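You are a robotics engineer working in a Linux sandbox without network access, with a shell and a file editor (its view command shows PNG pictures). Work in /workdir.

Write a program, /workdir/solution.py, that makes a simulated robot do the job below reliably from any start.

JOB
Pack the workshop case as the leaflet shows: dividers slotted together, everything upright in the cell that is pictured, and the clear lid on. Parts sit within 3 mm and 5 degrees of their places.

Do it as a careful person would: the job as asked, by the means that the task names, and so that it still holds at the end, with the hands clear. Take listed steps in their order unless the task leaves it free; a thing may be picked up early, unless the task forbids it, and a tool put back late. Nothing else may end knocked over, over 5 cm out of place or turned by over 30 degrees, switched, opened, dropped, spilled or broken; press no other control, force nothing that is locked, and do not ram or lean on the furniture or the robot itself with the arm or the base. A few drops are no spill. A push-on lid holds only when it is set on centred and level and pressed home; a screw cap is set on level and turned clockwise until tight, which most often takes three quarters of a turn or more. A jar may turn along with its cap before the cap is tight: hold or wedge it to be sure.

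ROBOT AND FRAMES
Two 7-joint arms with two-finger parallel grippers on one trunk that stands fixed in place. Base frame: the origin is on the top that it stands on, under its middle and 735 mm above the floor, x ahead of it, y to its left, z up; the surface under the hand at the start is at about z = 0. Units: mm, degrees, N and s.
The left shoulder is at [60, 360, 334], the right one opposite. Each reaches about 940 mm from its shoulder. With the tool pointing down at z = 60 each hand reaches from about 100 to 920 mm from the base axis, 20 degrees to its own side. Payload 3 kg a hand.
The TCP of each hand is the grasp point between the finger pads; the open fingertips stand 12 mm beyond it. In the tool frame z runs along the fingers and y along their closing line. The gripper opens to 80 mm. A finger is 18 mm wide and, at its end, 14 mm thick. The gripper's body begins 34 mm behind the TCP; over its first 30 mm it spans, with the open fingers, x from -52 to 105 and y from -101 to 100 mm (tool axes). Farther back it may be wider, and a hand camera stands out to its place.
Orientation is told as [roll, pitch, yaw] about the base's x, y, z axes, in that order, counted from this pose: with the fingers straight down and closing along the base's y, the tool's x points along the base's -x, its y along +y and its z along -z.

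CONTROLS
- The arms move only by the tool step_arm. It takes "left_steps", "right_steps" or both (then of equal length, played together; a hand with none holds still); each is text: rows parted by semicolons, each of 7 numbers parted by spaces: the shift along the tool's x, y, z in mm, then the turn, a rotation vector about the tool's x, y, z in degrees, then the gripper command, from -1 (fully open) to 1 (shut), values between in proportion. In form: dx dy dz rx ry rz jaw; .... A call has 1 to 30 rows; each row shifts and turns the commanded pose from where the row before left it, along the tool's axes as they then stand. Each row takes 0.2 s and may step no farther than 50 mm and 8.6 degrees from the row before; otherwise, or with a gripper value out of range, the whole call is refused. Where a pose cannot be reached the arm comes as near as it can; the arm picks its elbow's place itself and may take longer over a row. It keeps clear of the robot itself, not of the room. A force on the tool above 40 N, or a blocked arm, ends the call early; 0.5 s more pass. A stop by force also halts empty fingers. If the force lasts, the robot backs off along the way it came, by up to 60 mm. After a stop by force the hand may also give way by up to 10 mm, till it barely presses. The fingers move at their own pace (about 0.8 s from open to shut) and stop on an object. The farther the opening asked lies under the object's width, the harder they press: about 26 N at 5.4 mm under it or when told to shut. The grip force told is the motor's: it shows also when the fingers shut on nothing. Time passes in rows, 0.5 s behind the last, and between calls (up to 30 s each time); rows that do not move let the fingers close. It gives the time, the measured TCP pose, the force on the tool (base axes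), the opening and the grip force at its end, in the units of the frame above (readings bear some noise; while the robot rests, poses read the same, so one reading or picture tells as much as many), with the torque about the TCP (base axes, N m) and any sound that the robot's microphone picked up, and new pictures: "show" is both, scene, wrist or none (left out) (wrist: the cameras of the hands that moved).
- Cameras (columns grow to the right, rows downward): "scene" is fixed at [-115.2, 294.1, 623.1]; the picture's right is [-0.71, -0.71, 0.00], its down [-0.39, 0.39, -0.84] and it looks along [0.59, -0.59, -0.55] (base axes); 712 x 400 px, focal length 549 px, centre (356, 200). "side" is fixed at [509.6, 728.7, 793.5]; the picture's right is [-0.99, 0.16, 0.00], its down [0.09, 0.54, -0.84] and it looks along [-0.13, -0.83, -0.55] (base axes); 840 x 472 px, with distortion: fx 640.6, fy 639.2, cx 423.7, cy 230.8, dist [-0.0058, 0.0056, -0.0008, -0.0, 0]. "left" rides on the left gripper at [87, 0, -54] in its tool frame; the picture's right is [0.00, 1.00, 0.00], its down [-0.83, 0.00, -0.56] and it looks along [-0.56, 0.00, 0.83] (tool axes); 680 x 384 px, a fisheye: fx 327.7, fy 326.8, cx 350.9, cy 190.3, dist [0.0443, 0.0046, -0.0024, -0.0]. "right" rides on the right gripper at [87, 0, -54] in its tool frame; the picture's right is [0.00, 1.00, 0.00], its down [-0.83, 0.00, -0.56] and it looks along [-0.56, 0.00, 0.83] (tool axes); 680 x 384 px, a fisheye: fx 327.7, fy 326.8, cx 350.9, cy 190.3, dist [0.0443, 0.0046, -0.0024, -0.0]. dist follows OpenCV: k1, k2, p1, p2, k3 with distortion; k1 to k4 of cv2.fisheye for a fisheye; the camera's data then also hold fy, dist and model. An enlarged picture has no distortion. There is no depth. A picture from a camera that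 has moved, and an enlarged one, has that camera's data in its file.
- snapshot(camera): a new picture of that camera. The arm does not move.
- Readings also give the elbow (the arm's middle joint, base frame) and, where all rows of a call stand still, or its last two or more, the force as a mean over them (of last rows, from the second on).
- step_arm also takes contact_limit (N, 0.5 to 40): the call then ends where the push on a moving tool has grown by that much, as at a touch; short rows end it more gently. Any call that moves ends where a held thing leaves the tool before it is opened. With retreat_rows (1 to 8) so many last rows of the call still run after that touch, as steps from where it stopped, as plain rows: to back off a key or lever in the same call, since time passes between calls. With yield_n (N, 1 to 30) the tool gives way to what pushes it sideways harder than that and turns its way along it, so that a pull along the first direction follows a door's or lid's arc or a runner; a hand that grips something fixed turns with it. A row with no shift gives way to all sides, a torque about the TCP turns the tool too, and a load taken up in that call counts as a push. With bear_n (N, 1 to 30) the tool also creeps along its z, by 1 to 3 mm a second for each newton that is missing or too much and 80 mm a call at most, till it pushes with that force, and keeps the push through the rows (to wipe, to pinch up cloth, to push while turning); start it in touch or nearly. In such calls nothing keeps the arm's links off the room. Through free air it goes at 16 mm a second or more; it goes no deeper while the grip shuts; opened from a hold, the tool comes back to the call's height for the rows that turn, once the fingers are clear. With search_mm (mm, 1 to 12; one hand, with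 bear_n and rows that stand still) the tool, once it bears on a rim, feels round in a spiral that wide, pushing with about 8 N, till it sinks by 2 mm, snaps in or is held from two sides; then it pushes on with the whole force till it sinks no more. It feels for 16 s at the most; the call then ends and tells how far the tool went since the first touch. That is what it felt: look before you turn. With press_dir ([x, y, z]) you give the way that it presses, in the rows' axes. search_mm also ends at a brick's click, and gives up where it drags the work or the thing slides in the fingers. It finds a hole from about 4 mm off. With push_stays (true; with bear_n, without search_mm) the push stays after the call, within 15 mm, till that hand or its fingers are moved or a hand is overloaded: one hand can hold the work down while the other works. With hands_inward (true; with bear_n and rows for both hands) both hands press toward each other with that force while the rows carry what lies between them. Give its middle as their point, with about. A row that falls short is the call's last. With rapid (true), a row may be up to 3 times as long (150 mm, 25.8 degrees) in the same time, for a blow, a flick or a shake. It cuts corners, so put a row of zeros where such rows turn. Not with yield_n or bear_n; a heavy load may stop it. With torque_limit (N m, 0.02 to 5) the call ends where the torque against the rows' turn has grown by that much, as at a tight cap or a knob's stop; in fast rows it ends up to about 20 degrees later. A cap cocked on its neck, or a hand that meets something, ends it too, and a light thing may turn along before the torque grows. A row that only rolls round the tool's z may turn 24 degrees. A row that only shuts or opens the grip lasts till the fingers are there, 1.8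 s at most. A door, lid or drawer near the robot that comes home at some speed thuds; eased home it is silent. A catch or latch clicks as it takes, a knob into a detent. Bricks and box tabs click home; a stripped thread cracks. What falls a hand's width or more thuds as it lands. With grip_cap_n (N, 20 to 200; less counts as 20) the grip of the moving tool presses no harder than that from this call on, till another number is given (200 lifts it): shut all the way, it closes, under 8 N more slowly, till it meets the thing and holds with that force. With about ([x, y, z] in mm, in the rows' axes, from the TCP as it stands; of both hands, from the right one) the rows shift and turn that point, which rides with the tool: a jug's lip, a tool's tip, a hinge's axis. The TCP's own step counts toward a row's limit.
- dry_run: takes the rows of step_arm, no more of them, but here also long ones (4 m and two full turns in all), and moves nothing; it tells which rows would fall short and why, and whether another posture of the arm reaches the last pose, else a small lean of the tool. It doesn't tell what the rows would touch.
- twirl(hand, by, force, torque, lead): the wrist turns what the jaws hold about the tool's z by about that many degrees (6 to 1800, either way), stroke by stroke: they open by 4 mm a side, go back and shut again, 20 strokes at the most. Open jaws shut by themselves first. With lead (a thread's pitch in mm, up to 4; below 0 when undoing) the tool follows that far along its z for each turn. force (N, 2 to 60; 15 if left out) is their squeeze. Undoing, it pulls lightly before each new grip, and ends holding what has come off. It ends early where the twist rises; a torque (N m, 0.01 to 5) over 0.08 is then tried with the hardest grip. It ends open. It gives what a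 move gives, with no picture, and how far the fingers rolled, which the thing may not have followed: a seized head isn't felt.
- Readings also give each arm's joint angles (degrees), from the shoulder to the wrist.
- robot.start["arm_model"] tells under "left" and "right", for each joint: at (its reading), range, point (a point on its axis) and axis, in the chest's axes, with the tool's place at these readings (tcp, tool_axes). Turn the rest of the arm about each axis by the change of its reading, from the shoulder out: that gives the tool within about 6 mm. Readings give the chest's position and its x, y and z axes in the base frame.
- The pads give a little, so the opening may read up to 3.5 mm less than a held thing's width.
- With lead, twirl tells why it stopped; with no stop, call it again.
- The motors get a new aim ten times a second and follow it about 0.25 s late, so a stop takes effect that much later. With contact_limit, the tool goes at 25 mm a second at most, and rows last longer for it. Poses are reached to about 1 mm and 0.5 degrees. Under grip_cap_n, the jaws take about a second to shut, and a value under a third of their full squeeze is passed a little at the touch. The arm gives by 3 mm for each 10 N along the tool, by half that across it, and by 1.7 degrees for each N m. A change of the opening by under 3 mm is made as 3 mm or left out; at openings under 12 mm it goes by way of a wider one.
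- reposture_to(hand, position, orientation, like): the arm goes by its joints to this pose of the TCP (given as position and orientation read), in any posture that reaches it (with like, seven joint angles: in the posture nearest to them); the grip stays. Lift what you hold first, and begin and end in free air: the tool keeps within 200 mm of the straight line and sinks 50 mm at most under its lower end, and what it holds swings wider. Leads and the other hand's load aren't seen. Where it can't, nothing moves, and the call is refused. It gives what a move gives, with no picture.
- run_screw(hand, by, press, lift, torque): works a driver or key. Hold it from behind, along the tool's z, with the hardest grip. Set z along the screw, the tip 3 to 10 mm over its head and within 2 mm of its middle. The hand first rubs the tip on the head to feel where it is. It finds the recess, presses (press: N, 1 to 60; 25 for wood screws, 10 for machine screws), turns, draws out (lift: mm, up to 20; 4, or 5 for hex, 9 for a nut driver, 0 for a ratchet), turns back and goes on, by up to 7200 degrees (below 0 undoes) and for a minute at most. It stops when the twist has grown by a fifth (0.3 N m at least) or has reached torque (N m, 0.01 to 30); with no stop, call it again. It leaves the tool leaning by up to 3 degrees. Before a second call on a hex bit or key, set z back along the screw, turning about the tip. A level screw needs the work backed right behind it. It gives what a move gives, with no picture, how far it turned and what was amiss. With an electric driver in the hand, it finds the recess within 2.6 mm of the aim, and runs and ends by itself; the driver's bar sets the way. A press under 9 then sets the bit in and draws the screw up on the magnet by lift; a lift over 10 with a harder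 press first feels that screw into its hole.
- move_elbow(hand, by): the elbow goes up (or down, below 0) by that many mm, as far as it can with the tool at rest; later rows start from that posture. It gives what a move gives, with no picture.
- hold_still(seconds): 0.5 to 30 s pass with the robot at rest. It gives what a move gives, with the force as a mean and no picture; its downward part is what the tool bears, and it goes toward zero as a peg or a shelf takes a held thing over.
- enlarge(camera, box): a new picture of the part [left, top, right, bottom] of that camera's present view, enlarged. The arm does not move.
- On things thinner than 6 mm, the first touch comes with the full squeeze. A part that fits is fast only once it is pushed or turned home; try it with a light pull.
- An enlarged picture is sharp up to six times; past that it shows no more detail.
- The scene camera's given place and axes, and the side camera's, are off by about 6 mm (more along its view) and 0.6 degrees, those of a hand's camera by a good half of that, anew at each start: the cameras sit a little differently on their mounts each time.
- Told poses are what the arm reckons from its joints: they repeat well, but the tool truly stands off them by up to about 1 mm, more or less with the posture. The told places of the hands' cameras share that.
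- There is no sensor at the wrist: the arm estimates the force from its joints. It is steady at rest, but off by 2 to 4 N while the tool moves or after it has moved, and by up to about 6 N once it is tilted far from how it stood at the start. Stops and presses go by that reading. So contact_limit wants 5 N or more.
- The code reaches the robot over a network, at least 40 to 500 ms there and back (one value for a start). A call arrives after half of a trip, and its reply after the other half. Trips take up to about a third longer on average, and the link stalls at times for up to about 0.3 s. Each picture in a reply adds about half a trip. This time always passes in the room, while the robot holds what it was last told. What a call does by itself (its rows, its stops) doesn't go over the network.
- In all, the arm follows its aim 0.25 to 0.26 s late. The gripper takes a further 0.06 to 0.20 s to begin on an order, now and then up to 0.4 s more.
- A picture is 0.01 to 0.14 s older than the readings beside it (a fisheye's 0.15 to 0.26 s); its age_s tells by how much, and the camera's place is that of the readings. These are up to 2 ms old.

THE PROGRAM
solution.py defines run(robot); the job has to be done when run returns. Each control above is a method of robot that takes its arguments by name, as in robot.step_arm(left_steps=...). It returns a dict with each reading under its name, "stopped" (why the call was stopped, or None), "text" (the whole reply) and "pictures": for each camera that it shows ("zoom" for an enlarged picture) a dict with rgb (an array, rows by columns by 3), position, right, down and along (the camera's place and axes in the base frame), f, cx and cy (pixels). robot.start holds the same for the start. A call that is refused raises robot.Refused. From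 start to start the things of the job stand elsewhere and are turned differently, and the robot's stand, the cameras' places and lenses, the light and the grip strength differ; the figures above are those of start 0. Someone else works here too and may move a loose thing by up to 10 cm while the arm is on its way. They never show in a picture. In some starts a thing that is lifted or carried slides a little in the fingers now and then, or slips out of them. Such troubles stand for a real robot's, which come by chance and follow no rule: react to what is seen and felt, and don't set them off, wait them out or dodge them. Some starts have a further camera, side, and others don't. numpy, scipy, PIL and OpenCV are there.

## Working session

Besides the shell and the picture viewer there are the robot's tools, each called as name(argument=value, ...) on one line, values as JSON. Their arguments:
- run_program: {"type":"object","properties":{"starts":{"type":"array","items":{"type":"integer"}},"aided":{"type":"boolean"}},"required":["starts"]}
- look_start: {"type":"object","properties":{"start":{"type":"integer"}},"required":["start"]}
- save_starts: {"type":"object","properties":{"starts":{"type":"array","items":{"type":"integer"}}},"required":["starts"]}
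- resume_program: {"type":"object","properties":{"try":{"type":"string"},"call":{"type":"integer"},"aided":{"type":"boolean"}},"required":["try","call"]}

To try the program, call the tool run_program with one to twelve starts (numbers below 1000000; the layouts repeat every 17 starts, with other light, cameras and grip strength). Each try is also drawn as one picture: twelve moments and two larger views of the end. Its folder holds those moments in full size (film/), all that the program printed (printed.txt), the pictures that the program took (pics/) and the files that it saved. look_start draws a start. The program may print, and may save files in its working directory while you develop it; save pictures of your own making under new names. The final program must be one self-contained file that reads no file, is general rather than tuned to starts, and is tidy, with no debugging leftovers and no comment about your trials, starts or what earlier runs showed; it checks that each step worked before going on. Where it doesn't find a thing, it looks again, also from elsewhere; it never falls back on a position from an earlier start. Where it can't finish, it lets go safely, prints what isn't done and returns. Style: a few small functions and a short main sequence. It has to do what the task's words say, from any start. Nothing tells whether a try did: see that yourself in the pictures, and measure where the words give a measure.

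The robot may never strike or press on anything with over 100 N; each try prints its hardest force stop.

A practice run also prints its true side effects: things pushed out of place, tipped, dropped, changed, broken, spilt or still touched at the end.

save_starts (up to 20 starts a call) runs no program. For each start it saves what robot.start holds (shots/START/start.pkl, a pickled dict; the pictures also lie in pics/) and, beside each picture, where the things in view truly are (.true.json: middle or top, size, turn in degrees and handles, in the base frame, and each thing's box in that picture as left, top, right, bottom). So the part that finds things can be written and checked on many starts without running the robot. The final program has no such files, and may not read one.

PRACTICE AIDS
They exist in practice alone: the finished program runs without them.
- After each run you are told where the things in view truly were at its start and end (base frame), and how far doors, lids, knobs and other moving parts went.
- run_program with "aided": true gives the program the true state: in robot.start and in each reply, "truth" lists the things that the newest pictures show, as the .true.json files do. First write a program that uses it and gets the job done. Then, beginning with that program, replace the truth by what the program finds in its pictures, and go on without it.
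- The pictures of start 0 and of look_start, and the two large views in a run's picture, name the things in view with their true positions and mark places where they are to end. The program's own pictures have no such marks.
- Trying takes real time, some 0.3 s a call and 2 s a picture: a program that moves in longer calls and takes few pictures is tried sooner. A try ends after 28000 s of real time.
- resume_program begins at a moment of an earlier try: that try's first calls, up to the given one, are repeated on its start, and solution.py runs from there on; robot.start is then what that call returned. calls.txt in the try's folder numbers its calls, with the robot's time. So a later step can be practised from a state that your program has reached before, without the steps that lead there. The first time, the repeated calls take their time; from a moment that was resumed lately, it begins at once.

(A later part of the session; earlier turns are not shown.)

View /workdir/v/a.png

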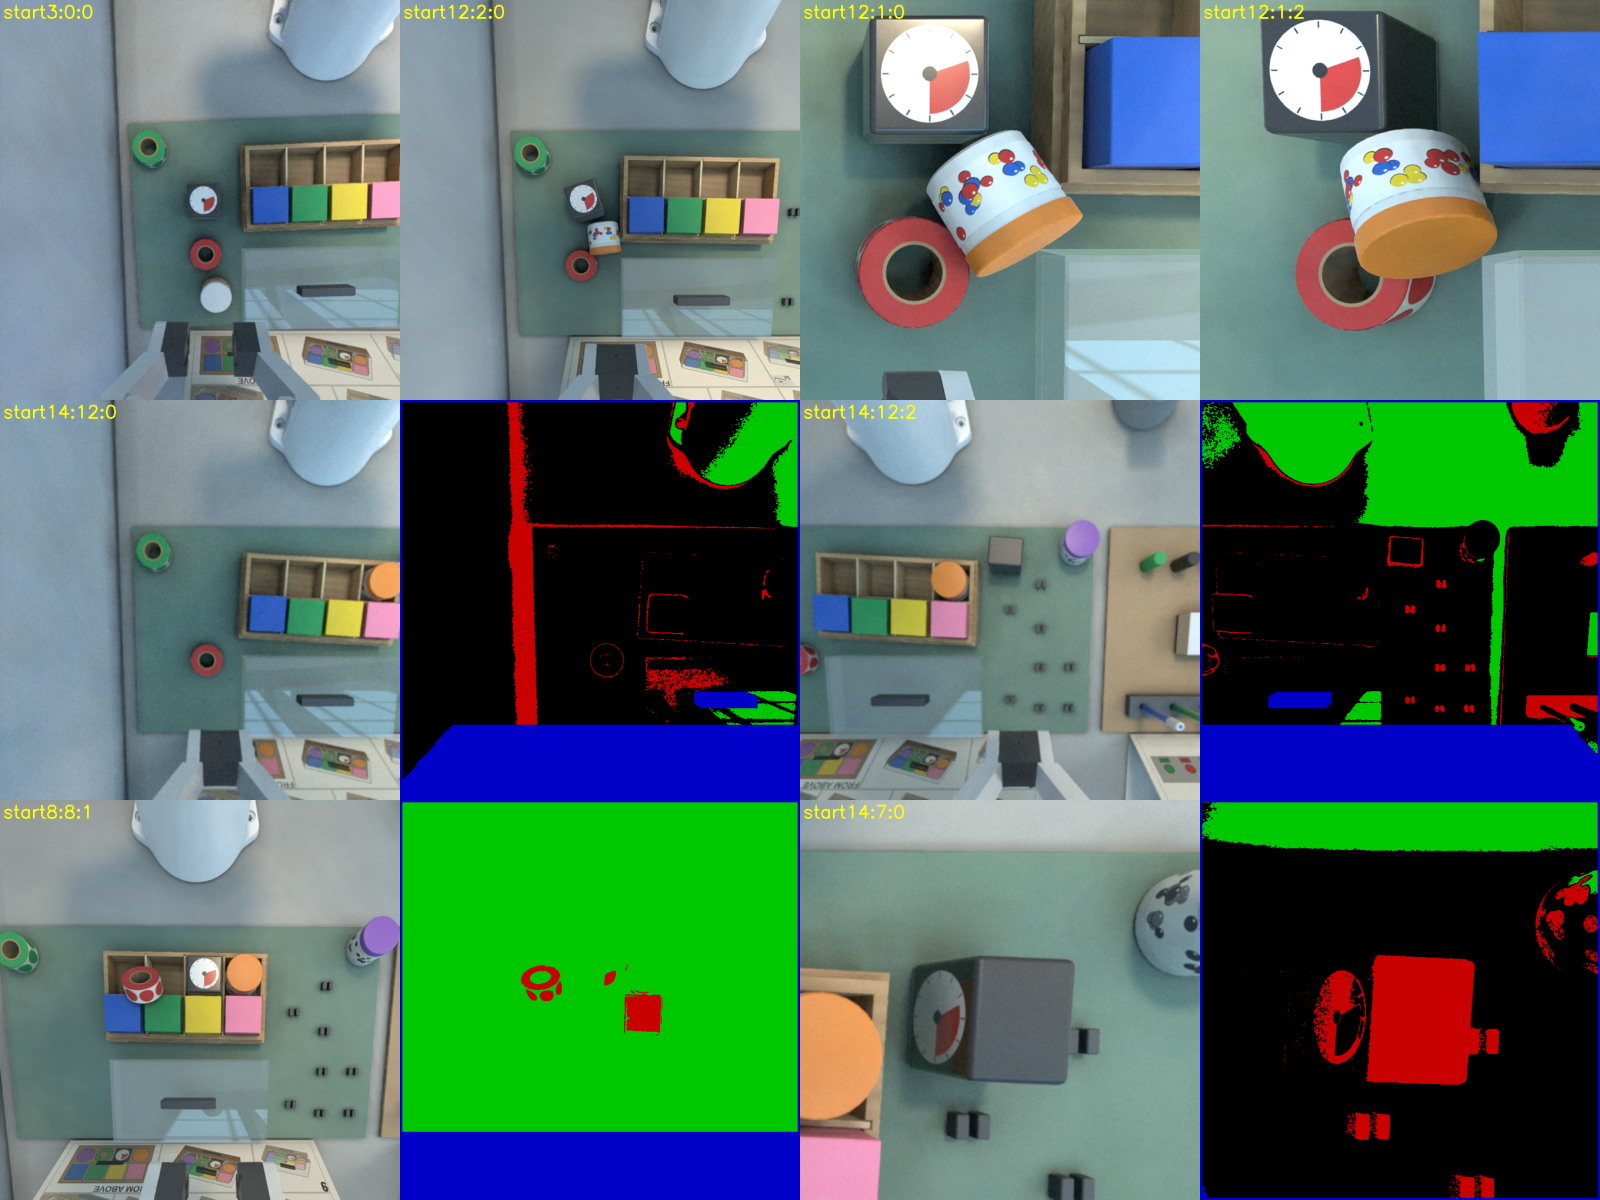

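```bash
cd /workdir; ls; wc -l src/*; cat mk.sh tort.sh
```

```text
__pycache__
body.py
cs.py
d1.py
drops.py
ed.py
fitdev.py
h1.py
h10.py
h11.py
h12.py
h13.py
h14.py
h2.py
h3.py
h4.py
h5.py
h6.py
h7.py
h8.py
h9.py
he0.npy
k2.py
kin.py
la.sh
lg.sh
lib.py
lq.sh
m1.py
m2.py
m3.py
m4.py
m5.py
m6.py
m7.py
mc.py
mk.sh
mont.py
ortho.py
ov.py
pics
refit.py
runs
shots
sizes.py
slips.py
solution.py
src
src_v1
src_v2
st1.py
start0
strip.py
summ.py
t1.py
t2.py
t3.py
t4.py
tb.sh
tort.sh
v
  290 src/1_things.py
  234 src/2_vision.py
  171 src/3_arm.py
  103 src/4_plan.py
  586 src/5_job.py
   82 src/9_debug.py
 1466 total
#!/bin/bash
cd /workdir
if [ "$1" = final ]; then cat src/[1-5]_*.py | grep -v "^ *note(" > solution.py; else cat src/[1-5]_*.py src/9_debug.py > solution.py; fi
python3 -m py_compile solution.py; wc -l solution.py
#!/bin/bash
# usage: tort.sh 'DROPS dict' LAST [lo hi]
cd /workdir
cat src/[1-5]_*.py src/9_debug.py v/torture.py > solution.py
echo "DROPS = $1; LAST = $2; SPAN = (${3:-.15}, ${4:-.95})" >> solution.py
python3 -m py_compile solution.py; wc -l solution.py
```

```bash
cd /workdir; cat src/1_things.py src/2_vision.py
```

```text
"""Pack the workshop case as its leaflet shows.

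Lengths are in mm, angles in degrees, poses are 4x4 matrices in the base frame.
Things are found by fitting their outlines to pictures from the hand cameras.
"""
from collections import namedtuple
from copy import copy
from itertools import chain, islice, permutations, product
from operator import itemgetter

import cv2
import numpy as np
from numpy.linalg import inv, norm
from scipy import fft
from scipy.ndimage import gaussian_filter1d
from scipy.optimize import least_squares
from scipy.spatial.transform import Rotation

BOARD = 8           # height of the work board
WALL = -700         # y of the wall to the right
CASE_DEPTH = 28     # from the case's rim down to its floor
PITCH = 56          # from one cell to the next
CASE_DISTANCE = 285  # nearer to the robot than this, the hands hardly get at the case
DOWN = np.diag([-1., 1., -1., 1.])
DICE = np.random.default_rng(0)


class Trouble(Exception):
    """A step did not work."""


# ---------------------------------------------------------------- geometry

def frame(x=0, y=0, z=0, roll=0, lean=0, yaw=0):
    pose = np.eye(4)
    pose[:3, :3] = Rotation.from_euler('xyz', [roll, lean, yaw], degrees=True).as_matrix()
    pose[:3, 3] = x, y, z
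    return pose


def figures(pose):
    """The six numbers from which frame() builds this pose."""
    return np.r_[pose[:3, 3], Rotation.from_matrix(pose[:3, :3]).as_euler('xyz', degrees=True)]


def apply(pose, points):
    return points @ np.swapaxes(pose[..., :3, :3], -1, -2) + pose[..., None, :3, 3]


def raised(pose, by):
    return frame(z=by) @ pose


def backed(tool, by):
    """The tool's pose so far back along the steepest line that runs between its fingers."""
    up = np.cross(tool[:3, 1], np.cross((0, 0, 1), tool[:3, 1]))
    return frame(*by * up / norm(up)) @ tool


def slant(pose):
    return np.degrees(np.arccos(np.clip(pose[2, 2], -1, 1)))


QUARTER_TURNS = np.array([frame(0, 0, 0, roll, lean, yaw) for yaw in range(0, 360, 90)
                          for roll, lean in ((0, 0), (90, 0), (180, 0), (270, 0), (0, 90), (0, 270))])


# ---------------------------------------------------------------- things

def line(start, end, normal, count):
    """Points of an edge, each with the direction that leads off the thing's face."""
    share = (np.arange(count)[:, None] + .5) / count
    return np.c_[(1 - share) * start + share * end, np.tile(normal, (count, 1))]


def rectangle(length, width, x=0, z=0, out=1, spacing=3):
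    a, b = length / 2, width / 2
    along, across = max(3, int(length / spacing)), max(3, int(width / spacing))
    keep = min(a - 1.5, a * .95), max(b - 1.5, b * .5)
    return np.vstack([edge for s in (-1, 1) for edge in (
        line((x - keep[0], s * b, z), (x + keep[0], s * b, z), (0, s * out, 0), along),
        line((x + s * a, -keep[1], z), (x + s * a, keep[1], z), (s * out, 0, 0), across))])


def circle(diameter, out=1, start=0, end=360):
    angle = np.radians(np.arange(start + 3, end, 6))
    radial = np.c_[np.cos(angle), np.sin(angle), 0 * angle]
    return np.c_[radial * diameter / 2, radial * out]


def surface(size, drum=False):
    """A skin all over a box or a drum. Each row: a point, its outward direction times its share, its kind."""
    faces = []
    for axis, side in product(range(3), (-1, 1)):
        ticks = [(np.arange(n) + .5) / n - .5 for n in np.maximum(np.array(size) // 5, 2)]
        ticks[axis] = side / 2
        spots = np.stack(np.meshgrid(*ticks), -1).reshape(-1, 3)
        normals = np.tile(np.eye(3)[axis] * side * np.prod(size) / size[axis] / len(spots), (len(spots), 1))
        if drum and axis < 2:
            angle = np.pi / 2 * (axis + 1 - side + spots[:, 1 - axis])
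            spots[:, :2] = np.c_[np.cos(angle), np.sin(angle)] / 2
            normals[:, :2] = spots[:, :2] * norm(normals[0]) * np.pi / 2
        face = np.c_[(spots - (0, 0, .5)) * size, normals / 2000, np.zeros(len(spots))]
        faces.append(face[norm(spots[:, :2], axis=1) < (.51 if drum else 1)])
    return np.vstack(faces)


def seam(edges):
    """A skin along the edges of a level face: points just inside are of the first kind, just outside of the second."""
    return np.vstack([np.c_[edges[:, :3] + (2.6 * kind - 1.3) * edges[:, 3:],
                            np.tile((0, 0, 1 / len(edges), kind), (len(edges), 1))] for kind in (0, 1)])


def hue(degrees, saturation):
    """A tint: turns a picture into a map in which faces of this colour are bright."""
    def tint(rgb):
        h, s, v = cv2.split(cv2.cvtColor(rgb, cv2.COLOR_RGB2HSV))
        off = np.abs((h - degrees + 180) % 360 - 180)
        return v * np.clip(2 - off / 14, 0, 1) * np.clip(5 * s / saturation - 3, 0, 1)
    return tint


def blend(*weights):
    return lambda rgb: rgb @ np.float32(weights)


def brightness(rgb):
    return rgb.max(-1)


WOOD, GREEN = blend(1, .3, -.3), hue(147, .68)


class Thing:
    """A rigid thing. Its pose is the middle of its top, with x along its length.

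    tint, edges: how it is found when it stands upright; skin: how it is found when it has fallen.
    symmetry: the least turn after which it is the same again.
    blocks: its solid parts as (x, y, length, width, top, corner radius, slope).
    offsets, depths, turns: where along it, how far down and in which directions it may be gripped.
    """
    pose = place = flat = None
    astray = False      # it has fallen, or is not known to stand upright
    sheet = False       # it is so low that the fingertips have to go down to what it lies on

    def __init__(self, name, size, tint, edges, symmetry, skin=None, blocks=None, offsets=(0,), depths=(12,)):
        self.name, self.size, self.tint, self.edges, self.skin = name, size, tint, edges, skin
        self.symmetry, self.round, self.coloured = symmetry, symmetry < 90, symmetry <= 90
        self.blocks = blocks or [(0, 0, *size[:2], 0, size[0] / 2 * self.round, 0)]
        self.width, self.thin, self.small = self.blocks[0][3], min(size) == 3, size[0] < 60
        self.offsets, self.depths = offsets, depths
        self.turns = np.arange(0, 360, min(symmetry, 90) if self.small else 180)
        self.whole, self.shift = self, frame()

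    def corners(self, margin=0):
        """The corners of the top, in the thing's own frame."""
        return np.array([(x * (self.size[0] / 2 + margin), y * (self.size[1] / 2 + margin), self.edges[:, 2].min())
                         for x, y in product((-1, 1), repeat=2)])

    def box(self, pose):
        """What cannot be seen through when the thing has this pose: the pose of its middle, and its size."""
        height = -self.blocks[-1][4] or self.size[2]
        return pose @ frame(z=-height / 2), (*self.blocks[0][2:4], height)

    def at(self, pose):
        """This thing as it would be at another pose."""
        other = copy(self)
        other.pose = pose
        return other

    def extent(self, turn):
        """Its size along the axes of a frame that is turned against it."""
        axes = np.abs(turn[:3, :3].T)
        if self.round:
            axes[:, :2] = norm(axes[:, :2], axis=1, keepdims=True) / 2
        return (axes @ self.size).round(1)

    def stand_in(self, turn, offsets, depths):
        """An upright box that stands for this thing with another side up, to plan a grip with."""
        size = self.extent(turn)
        other = Thing(self.name, size, self.tint, rectangle(*size[:2]), 360, None, None, offsets, depths)
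        other.whole, other.shift = self.whole, frame(z=-self.size[2] / 2) @ turn @ frame(z=size[2] / 2)
        other.small, other.sheet, other.turns = False, self.thin and slant(turn) > 45, np.array([0, 180])
        return other if self.pose is None else other.at(self.pose @ other.shift)


def cell(column, row, top):
    """A pose in the case: columns count from the left, row 1 is the far one, -1 the near one."""
    return frame((column - 1.5) * PITCH, row * PITCH / 2, top - CASE_DEPTH)


def make_case():
    rim = np.vstack([rectangle(232.9, 120.8), rectangle(221, 109, out=-1)])
    walls = [wall for s in (-1, 1) for wall in (
        (0, s * 59.5, 241, 10, 0, 0, 0), (s * 115.5, 0, 10, 129, 0, 0, 0))]
    return Thing('case', (241, 129, 34), WOOD, rim, 180, None, walls + [(0, 0, 241, 129, -CASE_DEPTH, 0, 0)])


def make_divider(name, length, notches, notched_edge, offsets):
    """notched_edge is 1 where the notches are cut into the top edge, -1 where into the bottom edge."""
    def outline(width, count):
        return [edge for s in (-1, 1) for edge in (
            line((-length / 2, s * width / 2, 0), (length / 2, s * width / 2, 0), (0, s, 0), 24),
            line((s * length / 2, 1 - width / 2, 0), (s * length / 2, width / 2 - 1, 0), (s, 0, 0), count))]

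    sides, gaps = rectangle(length, 3), notches if notched_edge > 0 else ()
    edges = [sides[[all(abs(x - gap) > 4 for gap in gaps) for x in sides[:, 0]]]]
    for s in (-1, 1):
        edges.append(line((s * length / 2, -.8, 0), (s * length / 2, .8, 0), (s, 0, 0), 9))
        edges += [line((x - s * 2.1, -.8, -1.2), (x - s * 2.1, .8, -1.2), (s, 0, 0), 3) for x in gaps]
    divider = Thing(name, (length, 3, 28), WOOD, np.vstack(edges), 180, seam(np.vstack(outline(3, 4))),
                    None, offsets, (16,))
    cuts = [line((x - s * 1.7, 2 * notched_edge, 0), (x - s * 1.7, 13 * notched_edge, 0), (s, 0, 0), 3 // len(notches))
            for x, s in product(notches, (-1, 1))]
    divider.flat = divider.stand_in(frame(roll=90), np.arange(length / 2 - 6, 30, -4), (3,))
    divider.flat.skin, divider.flat.turns = seam(np.vstack(outline(28, 10) + cuts)), np.array([0])
    return divider


def make_cube(name, tint):
    return Thing(name, (50, 50, 46), tint, rectangle(49.6, 49.6), 90, surface((50, 50, 46)), None, (0, 8, -8), (14, 9))


def make_tub(name, tint):
    cap = surface((50, 50, 9), drum=True)
    return Thing(name, (50, 50, 45), tint, circle(49.3), 15, cap[cap[:, 5] >= 0], depths=(14, 9))


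def make_roll(name, tint):
    edges, skin = np.vstack([circle(49.1), circle(28.6, out=-1)[::2]]), surface((50, 50, 22), drum=True)
    skin[:, 6] = norm(skin[:, :2], axis=1) < 14
    skin[:, 3:5] *= .5
    return Thing(name, (50, 50, 22), tint, edges, 15, skin, depths=(8,))


def make_timer():
    across = np.array([np.cos(np.radians(198)), np.sin(np.radians(198)), 0])
    dial = np.vstack([circle(40), circle(33.4, -1, 96, 192), line((0, 5, 0), (0, 15, 0), (-1, 0, 0), 15),
                      line(5 * across, 15 * across, np.cross(across, (0, 0, 1)), 15)])
    skin = surface((50, 50, 40))
    skin[:, 6] = norm(skin[:, :3], axis=1) < 20
    return Thing('timer', (50, 50, 40), blend(0, .5, .5), dial, 360, skin, None, (0, 8, -8), (12, 9))


def make_lid():
    outline = np.vstack([rectangle(79.4, 13.4, spacing=1.5), rectangle(241, 129, z=-24, out=-1, spacing=5)])
    handle = surface((80, 14, 24))
    return Thing('lid', (241, 129, 57), blend(0, -.3, -.7), outline, 180, handle[handle[:, 5] >= 0],
                 [(0, 0, 80, 14, 0, 0, 0), (0, 0, 241, 129, -24, 0, 0)], (0, 14, 28), (18,))


def make_parts():
    """What goes into the case, in the leaflet's order, each with its place in the case."""
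    plan = [
        (make_divider('long divider', 226, (-PITCH, 0, PITCH), 1, (28, -28)), frame()),
        *[(make_divider('short divider', 114, (0,), -1, (24, 30, -28)), frame(x, yaw=90)) for x in (-PITCH, 0, PITCH)],
        (make_cube('pink cube', hue(320, .3)), cell(0, 1, 46)),
        (make_cube('yellow cube', hue(57, .65)), cell(1, 1, 46)),
        (make_cube('green cube', GREEN), cell(2, 1, 46)),
        (make_cube('blue cube', hue(223, .72)), cell(3, 1, 46)),
        (make_tub('pin tub', hue(26, .66)), cell(0, -1, 45)),
        (make_timer(), cell(1, -1, 40)),
        (make_roll('red roll', hue(358, .55)), cell(2, -1, 22)),
        (make_tub('magnet tub', hue(262, .42)), cell(3, -1, 45)),
        (make_roll('green roll', GREEN), cell(2, -1, 44)),
        (make_lid(), frame(z=49))]
    for part, place in plan:
        part.place = place
    return [part for part, _ in plan]


def make_leaflet():
    """The leaflet leans back from its foot, whose middle is its pose; x leads away from the robot."""
    slope, edges = np.tan(np.radians(70)), []
    for inset, out in ((0, 1), (7, -1), (9, 1)):    # the paper's edge and both sides of a printed line
        edges.append(line((inset / slope, -200, inset), (inset / slope, 200, inset), (-out, 0, 0), 50))
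        for z, s in product((25, 55, 85), (-1, 1)):
            y = s * (210 - inset)
            edges.append(line((z / slope - 6, y, z), (z / slope + 6, y, z), (0, s * out, 0), 8))
    return Thing('leaflet', (0, 420, -BOARD), blend(1, .5, -.5), np.vstack(edges), 360, None,
                 [(51, 0, 102, 420, 140, 0, slope), (152, 0, 100, 420, 280, 0, 0)])


def make_room():
    """What never moves: the wall, the right arm's pedestal and the workplace next to this one."""
    room = Thing('room', (0, 0, 0), None, None, 360, None, [
        (400, 0, 1000, 1600, BOARD, 0, 0), (400, WALL - 100, 1000, 200, 2000, 0, 0),
        (60, -360, 204, 204, 500, 102, 0), (400, 213, 500, 400, 115, 0, 0)])
    room.pose = frame()
    return room


# ---------------------------------------------------------------- vision

# How far the six figures of a pose may be off when a fit begins.
STANDING = np.array([4, 4, .4, .15, .15, 4])        # a thing on the board
ROUGHLY = np.array([5, 5, 5, 1, 1, 3])              # the same, seen by a camera that is not yet calibrated
HELD = np.array([2, 2, 2, 1, 1, 2])                 # a small part in the fingers
HELD_LEVEL = np.array([1.5, 1, 1, .05, .3, 1])      # a long part in the fingers
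LOOSELY = np.array([2, 2, 3, 2, 2, 3])              # a part that was let go in the case


def camera_pose(picture):
    pose = frame(*picture['position'])
    axes = np.c_[picture['right'], picture['down'], picture['along']]
    pose[:3, :3] = Rotation.from_matrix(axes).as_matrix()
    return pose


class View:
    """A picture without distortion, and where its camera stood."""

    def __init__(self, picture, mount, boxes):
        self.camera = camera_pose(picture) @ mount
        self.rgb = cv2.GaussianBlur(np.float32(picture['rgb']) / 255, (0, 0), .6)
        self.f, self.centre = picture['f'], np.array([picture['cx'], picture['cy']])
        self.cover(boxes)

    def project(self, points):
        """The pixels of these points, and how many pixels a millimetre spans there."""
        local = (points - self.camera[:3, 3]) @ self.camera[:3, :3]
        scale = self.f / np.maximum(local[..., 2], 1)
        return self.centre + local[..., :2] * scale[..., None], scale

    def past(self, boxes, points):
        """Whether the camera sees these points past all the boxes."""
        clear = np.full(points.shape[:-1], True)
        for pose, size in boxes:
            eye, ends = apply(inv(pose), self.camera[None, :3, 3]), apply(inv(pose), points)
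            low, high = ((side * np.array(size) - eye) / (ends - eye) for side in (-.5, .5))
            clear &= np.minimum(low, high).max(-1) > np.minimum(np.maximum(low, high).min(-1), 1)
        return clear

    def cover(self, boxes):
        """Leave out the parts of the picture that these boxes hide."""
        rays = (np.mgrid[2:self.rgb.shape[1]:4, 2:self.rgb.shape[0]:4].transpose(1, 2, 0) - self.centre) / self.f
        free = self.past(boxes, apply(self.camera, 1000 * np.dstack([rays, np.ones(rays.shape[:2])])))
        self.free = np.pad(free[1:-1, 1:-1], 1)

    def shows(self, pixels):
        cells = np.clip(pixels / 4, 0, np.array(self.free.shape) - 1).astype(int)
        return self.free[cells[..., 0], cells[..., 1]]

    def share(self, thing, pose):
        """How much of the thing's outline is in view."""
        return self.shows(self.project(apply(pose, thing.edges[:, :3]))[0]).mean()

    def edges(self, thing, pose, window):
        """Near each edge point of the thing: the innermost place where its face ends."""
        points, normals = apply(pose, thing.edges[:, :3]), thing.edges[:, 3:] @ pose[:3, :3].T
        pixels, scale = self.project(points)
        along = self.project(points + np.cross(pose[:3, 2], normals))[0] - pixels
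        along /= norm(along, axis=1, keepdims=True) + 1e-9
        across = along[:, ::-1] * (1, -1)
        across *= np.sign(np.sum((self.project(points + normals)[0] - pixels) * across, 1))[:, None]
        limit = np.clip(window * scale, 1.5, 40)
        steps = np.arange(-limit.max() - 4, limit.max() + 4, .5)
        probes = pixels[:, None] + steps[:, None] * across[:, None]
        profile = np.mean([sample(self.rgb, probes + k * along[:, None]) for k in (-1.5, 0, 1.5)], 0)
        change, rise = (gaussian_filter1d(p, 1.6, axis=1, order=1) for p in (profile, thing.tint(profile)))
        fall = np.where(np.reshape(thing.coloured, (-1, 1)), norm(change, axis=-1) - .002, -rise)
        before, here, after = fall[:, :-2], fall[:, 1:-1], fall[:, 2:]
        peak = (here >= before) & (here > after) & (np.abs(steps[1:-1]) < limit[:, None])
        peak &= (here > .002) & (here > .35 * np.max(here * peak, axis=1, keepdims=True))
        first = np.arange(len(points)), peak.argmax(1)
        bend = np.minimum((before - 2 * here + after)[first], -1e-9)
        offset = steps[1:-1][first[1]] + .25 * (before - after)[first] / bend
        seen = self.shows(pixels)
        return pixels + offset[:, None] * across, across, seen & peak.any(1), seen


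def sample(image, pixels):
    return cv2.remap(image, np.float32(pixels), None, cv2.INTER_LINEAR, borderMode=cv2.BORDER_REPLICATE)


def fit(view, thing, pose, slack, window=3):
    """Fit the thing's edges, starting from pose; slack tells how far each of its figures may be off.

    Returns the pose and its support: the share of the edge points in view that agree with it,
    among those that run lengthwise or those that run across, whichever is less.
    """
    def gaps(change):
        expected, scale = view.project(apply(pose @ frame(*change[:6]), thing.edges[:, :3]))
        return (np.sum((expected - pixels) * across, 1) + change[6]) / np.minimum(scale, 3)

    def misfit(change):
        gap = gaps(change)[hit] * 5 / window
        return np.r_[np.sign(gap) * np.sqrt(np.log1p(gap ** 2)), 2 * change / slack]

    change, slack = np.zeros(7), np.r_[slack, .3]
    for window in (window, max(window / 2, 1.4), 1.2, .8):
        pixels, across, hit, seen = view.edges(thing, pose @ frame(*change[:6]), window)
        change = least_squares(misfit, change, x_scale=slack, method='lm', max_nfev=150).x
    agree, ends = hit & (np.abs(gaps(change)) < .5), np.abs(thing.edges[:, 3]) > .7
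    support = min(agree[group].sum() / max(seen[group].sum(), min(group.sum() / 4, 20)) for group in (ends, ~ends))
    return pose @ frame(*change[:6]), support


def depth_inside(block, pose, points):
    """How far the points lie inside a block's outline, and how high its top is at each."""
    x, y, length, width, top, radius, slope = block
    yaw = np.arctan2(pose[1, 0], pose[0, 0])
    dx, dy = points[..., 0] - pose[0, 3], points[..., 1] - pose[1, 3]
    u, v = dx * np.cos(yaw) + dy * np.sin(yaw) - x, dy * np.cos(yaw) - dx * np.sin(yaw) - y
    outside = np.hypot(np.maximum(np.abs(u) - length / 2 + radius, 0),
                       np.maximum(np.abs(v) - width / 2 + radius, 0))
    return radius - outside, pose[2, 3] + top + slope * u


def outline_field(views, thing, grid, others):
    """The direction, as a complex number, in which the thing's tint falls off on a level grid."""
    field, nearest = np.zeros(grid.shape[:2], np.complex64), np.full(grid.shape[:2], np.inf)
    for view in views:
        pixels = view.project(grid)[0]
        plan = cv2.GaussianBlur(sample(thing.tint(view.rgb), pixels), (0, 0), .8)
        dx, dy = np.gradient(-plan)
        distance = norm(grid - view.camera[:3, 3], axis=-1)
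        better = view.shows(pixels) & (distance < nearest)
        field[better] = ((dx + 1j * dy) / (np.hypot(dx, dy) + .015))[better]
        nearest[better] = distance[better]
    for other in others:
        field[depth_inside((0, 0, *other.size[:2], 0, 0, 0), other.pose, grid)[0] > -3] = 0
    return field


def search(views, thing, middle, span, top, yaws=None, others=()):
    """The level pose, within span of the middle and at this height, at which the thing's outline matches best."""
    radius = norm(thing.edges[:, :2], axis=1).max()
    if yaws is None:
        yaws = [0] if thing.round else np.arange(0, thing.symmetry, min(5, 90 / radius))
    span = np.broadcast_to(span, 2).astype(int)
    xs, ys = (m + fft.ifftshift(np.arange(n) - n // 2) for m, n in
              zip(middle, [fft.next_fast_len(int(2 * (s + radius + 3))) for s in span]))
    spectra = {}
    for z in np.unique(thing.edges[:, 2]):
        grid = np.stack(np.meshgrid(np.sort(xs), np.sort(ys), top + z, indexing='ij'), -1)[:, :, 0]
        spectra[z] = fft.fft2(fft.ifftshift(outline_field(views, thing, grid, others)))
    allowed = np.outer(np.abs(xs - middle[0]) <= span[0], np.abs(ys - middle[1]) <= span[1])
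    best, pose = -np.inf, None
    for yaw in yaws:
        total = 0
        for z, spectrum in spectra.items():
            edges = thing.edges[thing.edges[:, 2] == z]
            points, normals = (edges[:, [0, 3]] + 1j * edges[:, [1, 4]]).T * np.exp(1j * np.radians(yaw))
            kernel = np.zeros_like(spectrum)
            np.add.at(kernel, (np.int_(points.real.round()), np.int_(points.imag.round())), normals)
            total = total + spectrum * fft.fft2(kernel).conj()
        score = fft.ifft2(total).real * allowed / len(thing.edges)
        i, j = np.unravel_index(score.argmax(), score.shape)
        if score[i, j] > best:
            best, pose = score[i, j], frame(xs[i], ys[j], top, yaw=yaw)
    return pose, best


def evidence(view, thing, wood, boxes):
    """How much each pixel speaks for the thing's two kinds of skin. Colours count relative to the case's wood."""
    r, g, b = np.moveaxis(view.rgb / wood, -1, 0)
    if thing.thin:
        pale = np.clip(r + g - 1.7, 0, 1) * (g < 1.35 * r) * (b < 1.35 * g) * (b > .8 * g)
        votes = np.dstack([pale, -pale])
    else:
        grey = (b > 1.3 * r) & (b < 2 * g) & (g * g < 1.1 * r * b)
        own = thing.tint(view.rgb) > .5 * brightness(view.rgb)
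        votes = np.where(np.dstack([own, ~own] if thing.coloured else [grey & (g < .7), grey & (g > 1)]), 1, -.4)
    pixels, unknown = np.mgrid[:r.shape[1], :r.shape[0]].T, copy(view)
    unknown.cover(boxes)
    return np.float32(votes * (view.shows(pixels) & unknown.shows(pixels))[..., None])


def guesses(view, votes, count=7000):
    """Random poses, roughly level, that lie behind the pixels which speak for a thing."""
    spots = np.argwhere(votes[..., 0] > .5)[:, ::-1]
    pixels = DICE.choice(spots, count) if len(spots) else np.tile(view.centre, (count, 1))
    rays = np.c_[(pixels - view.centre) / view.f, np.ones(count)] @ view.camera[:3, :3].T
    poses = np.tile(np.eye(4), (count, 1, 1))
    poses[:, :3, 3] = view.camera[:3, 3] + rays * (DICE.uniform(BOARD, 80, (count, 1)) - view.camera[2, 3]) / rays[:, 2:]
    angles = np.c_[DICE.normal(0, .25, (count, 2)), DICE.uniform(0, 2 * np.pi, count)]
    poses[:, :3, :3] = Rotation.from_euler('xyz', angles).as_matrix()
    return poses


def climb(rate, poses, keep, size, step):
    """Take the best poses and improve each by random changes that move a thing of this size by about a step."""
    scores, tries = rate(poses), 600 // keep
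    best = np.argsort(-scores)[:keep]
    poses, scores = poses[best], scores[best]
    reach = np.r_[1 + np.divide(size, 100), 2 / np.hypot(np.roll(size, 1), np.roll(size, 2))]
    for _ in range(25):
        moves = DICE.normal(size=(keep * tries, 6)) * DICE.uniform(.1, 1.5, (keep * tries, 1)) * step * reach
        changes = np.tile(np.eye(4), (len(moves), 1, 1))
        changes[:, :3, 3], changes[:, :3, :3] = moves[:, :3], Rotation.from_rotvec(moves[:, 3:]).as_matrix()
        new = np.repeat(poses, tries, 0) @ changes
        new_scores = rate(new)
        best = new_scores.reshape(keep, tries).argmax(1) + tries * np.arange(keep)
        better = new_scores[best] > scores
        poses[better], scores[better] = new[best][better], new_scores[best][better]
    return poses, scores


def hunt(views, thing, wood, boxes, area):
    """The pose, with any side up, at which the thing's skin agrees best with the views, and how well it does."""
    def rate(poses):
        poses = np.float32(poses)
        points, normals = apply(poses, skin[:, :3]), skin[:, 3:6] @ np.swapaxes(poses[:, :3, :3], 1, 2)
        total = 0
        for view, votes in zip(views, blurred):
            toward = np.float32(view.camera[:3, 3] - poses[:, :3, 3])
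            facing = np.maximum(normals @ (toward / norm(toward, axis=1, keepdims=True))[..., None], 0)
            total = total + np.sum(facing * kinds * sample(votes, view.project(points)[0]), (1, 2))
        outside = norm(poses[:, :2, 3] - np.clip(poses[:, :2, 3], area.min(0), area.max(0)), axis=1)
        sunken = np.maximum(BOARD - points[..., 2].min(1), 0)
        return total / len(views) + .01 * poses[:, 2, 2] - .02 * (outside + sunken)

    middle = (thing.skin[:, :3].min(0) + thing.skin[:, :3].max(0)) / 2
    skin, kinds = np.float32(thing.skin[:, :6] - np.r_[middle, 0, 0, 0]), np.eye(2)[np.int_(thing.skin[:, 6])]
    maps = [evidence(view, thing, wood, boxes) for view in views]
    poses = np.vstack([guesses(view, votes) for view, votes in zip(views, maps)])
    for step, keep in ((6, 600), (4, 200), (2.5, 60), (1.5, 20), (.8, 8), (.4, 3)):
        blurred = [cv2.GaussianBlur(votes, (0, 0), .4 * step * view.f / view.camera[2, 3])
                   for view, votes in zip(views, maps)]
        if keep in (60, 8):
            poses = (poses[:, None] @ QUARTER_TURNS).reshape(-1, 4, 4)
        poses, scores = climb(rate, poses, keep, thing.box(frame())[1], step)
    return poses[scores.argmax()] @ frame(*-middle), scores.max()
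```

```bash
cd /workdir; cat src/3_arm.py src/4_plan.py
```

```text
# ---------------------------------------------------------------- arms

def hand_points():
    """Points on the hand in the tool frame: x, y, z, the finger they ride on, the room they need."""
    points = [(x, side * y, z, side, 1.5)
              for side, x, z in product((-1, 1), (-9, 0, 9), (12, 8, 4, 0, -6, -12, -17, -21, -25))
              for y in np.linspace(0, np.interp(z, (-25, -6), (26, 14)), 5)]
    shell = [(side * x, y, z) for side in (-1, 1) for x, z in ((19, -34), (30, -52), (30, -95), (20, -135))
             for y in np.linspace(-101, 101, 15)]
    shell += [(x, y, z) for x, z in ((-52, -45), (-52, -80), (-38, -45), (105, -58), (86, -41), (70, -62))
              for y in (-17, 0, 17)]
    shell += [(46 * np.cos(a), 46 * np.sin(a), z) for a in np.radians(range(0, 360, 45))
              for z in (-110, -170, -230, -280)]
    return np.vstack([points, np.c_[shell, np.tile((0, 4), (len(shell), 1))]])


HAND = hand_points()


def headroom(poses, gap, obstacles, caution=1, tips=12):
    """How far the hand could sink from each of these poses before it comes too near to anything.

    The fingers count only as far as tips beyond the grasp point.
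    """
    points = apply(poses, np.minimum(HAND[:, :3], (np.inf, np.inf, tips)) + np.outer(HAND[:, 3], (0, gap / 2, 0)))
    margin, room = HAND[:, 4] * caution, np.full(poses.shape[:-2], np.inf)
    for thing in obstacles:
        for block in thing.blocks:
            inside, top = depth_inside(block, thing.pose, points)
            over = np.where(inside > -margin, points[..., 2] - top - margin * (1 + block[-1]), np.inf)
            room = np.minimum(room, over.min(-1))
    return room


def rows_between(start, end, jaw, step):
    turn = Rotation.from_matrix(start[:3, :3].T @ end[:3, :3]).as_rotvec(degrees=True)
    shift = start[:3, :3].T @ (end[:3, 3] - start[:3, 3])
    count = max(1, int(np.ceil(max(norm(shift) / step, norm(turn) / 8))))
    back = [Rotation.from_rotvec(-turn * i / count, degrees=True) for i in range(count)]
    return [' '.join(f'{v:.3f}' for v in (*b.apply(shift) / count, *turn / count, jaw)) for b in back]


class Arm:
    def __init__(self, robot, side, shoulder, headings, rest, open_air, outlooks, meeting):
        self.robot, self.side, self.headings, self.outlooks = robot, side, headings, outlooks
        self.shoulder, self.rest, self.open_air = np.array(shoulder), rest @ DOWN, np.array(open_air)
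        self.meeting = meeting          # where it holds a divider out to the other hand
        self.gap, self.mount, self.calibrated = 80, np.eye(4), False
        self.load = self.grip = None    # the thing held, and its pose in the tool frame
        self.read(robot.start)
        self.lens = robot.start['pictures'][side]
        self.eye = inv(self.pose) @ camera_pose(self.lens)

    def read(self, reply):
        self.pose = frame(*reply[self.side + '_position'], *reply[self.side + '_orientation']) @ DOWN
        self.opening, self.joints = reply[self.side + '_finger_gap'], reply[self.side + '_joint angles']
        return reply.get('stopped')

    def heading(self, poses):
        """The way the hand leans, counted within the range that its wrist can turn."""
        yaw = np.degrees(np.arctan2(-poses[..., 0, 1], poses[..., 1, 1]))
        middle = np.mean(self.headings)
        return (yaw - middle + 180) % 360 - 180 + middle

    def reaches(self, poses):
        """Whether the wrist can be there: at a distance that the elbow allows, and clear of the other shoulder."""
        axis = poses[..., :3, 2]
        wrist = poses[..., :3, 3] - 207 * axis - self.shoulder
        along = np.sum(wrist * axis, -1)
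        stretch = np.hypot(along, norm(wrist - along[..., None] * axis, axis=-1) - 88)
        heading = self.heading(poses)
        clear = norm(wrist - (0, -780 * np.sign(self.shoulder[1]), 0), axis=-1) > 242
        return clear & (stretch > 218) & (stretch < 695) & (heading > self.headings[0]) & (heading < self.headings[1])

    def move(self, *poses, step=45, **limits):
        """Go straight from pose to pose. Returns why the arm stopped early, or None."""
        poses = self.pose, *poses
        rows = [row for start, end in zip(poses, poses[1:])
                for row in rows_between(start, end, 1 - self.gap / 40, step)]
        for first in range(0, len(rows), 30):
            steps = {self.side + '_steps': ';'.join(rows[first:first + 30])}
            stopped = self.read(self.robot.step_arm(**steps, **limits))
            if stopped:
                return stopped

    def go(self, *poses):
        stopped = self.move(*poses)
        if not stopped and norm((self.pose - poses[-1])[:3, 3]) > 3:    # it was pressing on something at first
            stopped = self.move(poses[-1])
        if self.load and not self.holds():
            raise Trouble(f'the {self.load.name} has left the hand')
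        if stopped or norm((self.pose - poses[-1])[:3, 3]) > 6:
            raise Trouble(f'the {self.side} arm did not get where it should: {stopped or "out of reach"}')

    def touch_down(self, goal, further=3):
        """Sink to the goal and a little further, or until something is met. Returns how far above it the tool is."""
        if not self.move(backed(goal, 8), step=5, contact_limit=7):
            self.move(backed(goal, -further), step=1.5, contact_limit=7)
        return (self.pose - goal)[2, 3]

    def nearest_clear(self, pose, obstacles):
        """This pose, drawn toward open air until the arm reaches it and touches nothing."""
        for _ in range(60):
            if self.reaches(pose) and headroom(pose, self.opening, obstacles) > 0:
                break
            away = self.open_air - pose[:3, 3]
            pose = frame(*4 * away / (norm(away) + 1e-9)) @ pose
        return pose

    def straighten(self):
        """Bring an elbow that has swung sideways back over the line from the shoulder to the wrist."""
        x, y, z, *angles = figures(self.pose @ DOWN).tolist()
        self.read(self.robot.reposture_to(hand=self.side, position=[x, y, z], orientation=angles,
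                                          like=[0, -15, 0, 148, 0, 66, 0]))

    def travel(self, goal, obstacles, height=140):
        """Go up, over and down to the goal; toward the wall, with the elbow upright."""
        if self.side == 'right' and goal[1, 3] < WALL + 250 and abs(self.joints[2]) > 30:
            self.travel(frame(*self.open_air, lean=20) @ DOWN, obstacles)
            self.straighten()
        start, end = (np.r_[figures(p @ DOWN)[:5], self.heading(p)] for p in (self.pose, goal))
        start[2], end[2] = max(start[2], height), max(end[2], height)
        count = 2 + int(max(norm((end - start)[:3]) / 44, norm((end - start)[3:]) / 7.5))
        way = [self.nearest_clear(frame(*spot) @ DOWN, obstacles) for spot in np.linspace(start, end, count)]
        self.go(raised(self.pose, np.clip(height - self.pose[2, 3], 0, 45)), *way,
                raised(goal, np.clip(height - goal[2, 3], 0, 25)), goal)

    def set_gap(self, gap):
        self.gap = gap
        self.move(self.pose)
        self.read(self.robot.hold_still(seconds=.5))

    def holds(self):
        return self.opening > .4 * self.load.width

    def grasp(self, thing, pose, grip):
        """Come down on the thing, which has this pose, and close the fingers on it."""
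        goal = pose @ grip
        self.go(backed(goal, 45))
        if self.touch_down(goal, 3 * thing.sheet) > (1.8 if thing.sheet else 3):
            self.go(backed(goal, 45))
            raise Trouble(f'something is in the way of the {thing.name}')
        self.set_gap(0)
        self.load, self.grip = thing, inv(self.pose) @ pose
        self.grip[1, 3] = 0
        if not self.holds():
            raise Trouble(f'the fingers did not close on the {thing.name}')

    def release(self):
        self.set_gap(max(self.load.width + 7, 14))
        self.load = None
        self.go(raised(self.pose, 50))

    def look(self, points, at_load=False):
        """An enlarged picture from the hand's camera that takes in these points."""
        self.read(self.robot.hold_still(seconds=.5))
        local = apply(inv(self.pose @ self.eye), points)
        slopes = np.clip(local[:, :2] / np.maximum(local[:, 2:], 1), -1.6, (1.6, .9))
        half = min(np.ptp(slopes, axis=0).max() * .53 + .1, 1.3)
        x, y = np.clip((slopes.min(0) + slopes.max(0)) / 2, (half - 1.35, -.55), (1.35 - half, .55))
        rays = np.array([(x - half, y), (x, y), (x + half, y)])
        radius = norm(rays, axis=1, keepdims=True) + 1e-9
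        u, v = ((self.lens['cx'], self.lens['cy']) + 1.03 * self.lens['f'] * rays * np.arctan(radius) / radius).T
        box = [int(u[0]), int(v[1] - 5), int(u[2]), int(v[1] + 5)]
        hand = [(self.pose @ frame(z=-64), (42, 202, 60))]
        hand += [(self.pose @ frame(0, side * (self.opening / 2 + 10), -11), (18, 19, 46)) for side in (-1, 1)]
        if self.load and not at_load:
            hand.append(self.load.box(self.pose @ self.grip))
        return View(self.robot.enlarge(camera=self.side, box=box)['pictures']['zoom'], self.mount, hand)


# ---------------------------------------------------------------- planning

Plan = namedtuple('Plan', 'arm grip twist gap')


def grip_pose(lean, offset, depth):
    """The tool in a thing's frame, with the fingertips reaching depth below its top."""
    tip = 12 * np.cos(np.radians(lean)) + 9 * np.sin(np.radians(lean))
    return frame(offset, 0, tip - depth, lean=lean) @ DOWN


def out_of_reach(arm, poses, rise=55):
    """No cost for poses that the arm reaches and can rise from, an endless one for the others."""
    return np.where(arm.reaches(poses) & arm.reaches(raised(poses, rise)), 0, np.inf)


def drop_heights(thing, target, grips, obstacles, slack=0):
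    """How far above the target the fingers have to let go so as to touch nothing. Only a cell guides a part down."""
    drop = np.maximum(-headroom(target @ grips, thing.width + 7, obstacles), 0)
    guided = thing.small and target[2, 3] - thing.size[2] > BOARD + 4
    return np.where(drop - slack < (CASE_DEPTH + 4 if guided else 1 if thing is thing.whole else 7), drop, np.inf)


def plan_grip(arms, thing, start, target, obstacles, variety=0):
    """The arm and the grip with which the thing is best taken at start to be left at the target, or None.

    With variety, a grip that is a little worse may be chosen: another one than that which did not work.
    """
    ways = np.array(list(product(range(0, 53, 4), thing.offsets, thing.depths)))
    grips = np.array([frame(yaw=yaw) for yaw in thing.turns])[:, None] @ [grip_pose(*way) for way in ways]
    approaches = [(0, 12), (0, 6)]    # how far the hand is turned from the thing, and the fingers' play
    if thing.small and not thing.round:
        approaches += [(-7, 12), (7, 12)]
    picks = np.array([start @ frame(yaw=twist) @ grips for twist, _ in approaches])
    places = target @ grips

    tips = 7 if thing.sheet else 12
    pick_cost = np.array([
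        np.where(headroom(poses, thing.width + play, obstacles, 1, tips) > 1.5, abs(twist) + 12 - play, np.inf)
        + 6 * (headroom(poses, thing.width + play, obstacles, 2.5, tips) < 0)
        for poses, (twist, play) in zip(picks, approaches)])
    place_cost = .3 * drop_heights(thing, target, grips, obstacles) + variety * DICE.random(places.shape[:2])
    place_cost += .25 * np.abs(ways[:, 0] - 16) + .15 * np.abs(ways[:, 1]) + (4 + 10 * thing.thin) * (ways[:, 1] < 0)
    place_cost += 2 * (thing.depths[0] - ways[:, 2])
    same = np.where((thing.turns[:, None] - thing.turns) % thing.symmetry == 0, 0, np.inf)

    best, plan = np.inf, None
    for rank, arm in enumerate(arms):
        cost = ((pick_cost + out_of_reach(arm, picks))[:, :, None] + same[:, :, None] + 25 * rank
                + place_cost + out_of_reach(arm, places)
                + .03 * np.abs(arm.heading(picks)[:, :, None] - arm.heading(places)))
        if cost.min() < best:
            best, (k, i, _, way) = cost.min(), np.unravel_index(cost.argmin(), cost.shape)
            plan = Plan(arm, grips[i, way], approaches[k][0], thing.width + approaches[k][1])
    return plan


def plan_release(arm, target, obstacles):
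    """The turn, of those that leave the held thing the same, in which it is best left at the target,
    and how far above the target it has to be let go; None if it cannot be left there."""
    turns = np.array([frame(yaw=yaw) for yaw in range(0, 360, arm.load.symmetry)])
    poses = target @ turns @ inv(arm.grip)
    drop = drop_heights(arm.load, target, turns @ inv(arm.grip), obstacles, slack=2)
    cost = .3 * drop + out_of_reach(arm, poses, 40) + .03 * np.abs(arm.heading(poses) - arm.heading(arm.pose))
    return (turns[cost.argmin()], drop[cost.argmin()]) if cost.min() < np.inf else None


def stand_ins(part):
    """What to take a fallen part for when it is gripped and set down, the best first.

    A small part may be set on an edge from which it rocks upright, or else on another side than now.
    """
    if part.thin:
        offsets = np.arange(6 - part.size[0] / 2, part.size[0] / 2 - 5, 4)
        if slant(part.pose) <= 50:
            return [part.stand_in(frame(), offsets, part.depths)]
        return [part.stand_in(frame(roll=90 - roll), offsets, (3 + 28 * np.sin(np.radians(abs(roll))),))
                for roll in (0, figures(part.pose @ frame(roll=90))[3])]
    if not part.small:
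        return [part]
    ranked, spins = [], range(0, 90, 15 if part.round else 90)
    for spin, side, tilt in product(spins, QUARTER_TURNS, (0, 15, -15, 28, -28, 40, -40)):
        turn = frame(yaw=spin) @ side @ frame(lean=tilt)
        pose = part.pose @ turn
        if abs(pose[2, 1]) < .55 and slant(pose) < 80 and slant(side) < 135:
            depths = part.extent(turn)[2] / 2 + np.array((5, 0) if part.round and slant(turn) > 5 else (3, -3, -9, -14, -19))
            cost = 10 * slant(side) + abs(tilt) + slant(pose) / 2 + 100 * abs(pose[2, 1])
            ranked.append((cost, part.stand_in(turn, (0,), depths[depths > 7 + abs(tilt) / 10])))
    return [stand_in for _, stand_in in sorted(ranked, key=itemgetter(0))]


def plan_handover(arms, divider, seat, obstacles):
    """For a divider that lies flat: a grip by its edges, and one by its faces for the other hand; or None."""
    for giver, taker in permutations(arms):
        give = plan_grip([giver], divider.flat, divider.pose @ divider.flat.shift, giver.meeting, obstacles)
        if give:
            upright = frame(*giver.meeting[:3, 3], roll=90, yaw=figures(giver.meeting)[5])
            hand = Thing('hand', (44, 134, 0), None, None, 360).at(upright @ frame(give.grip[0, 3], 101, 101, roll=-90))
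            take = plan_grip([taker], divider, upright @ inv(divider.flat.shift), seat, [hand, *obstacles])
            if take:
                return give, take
```

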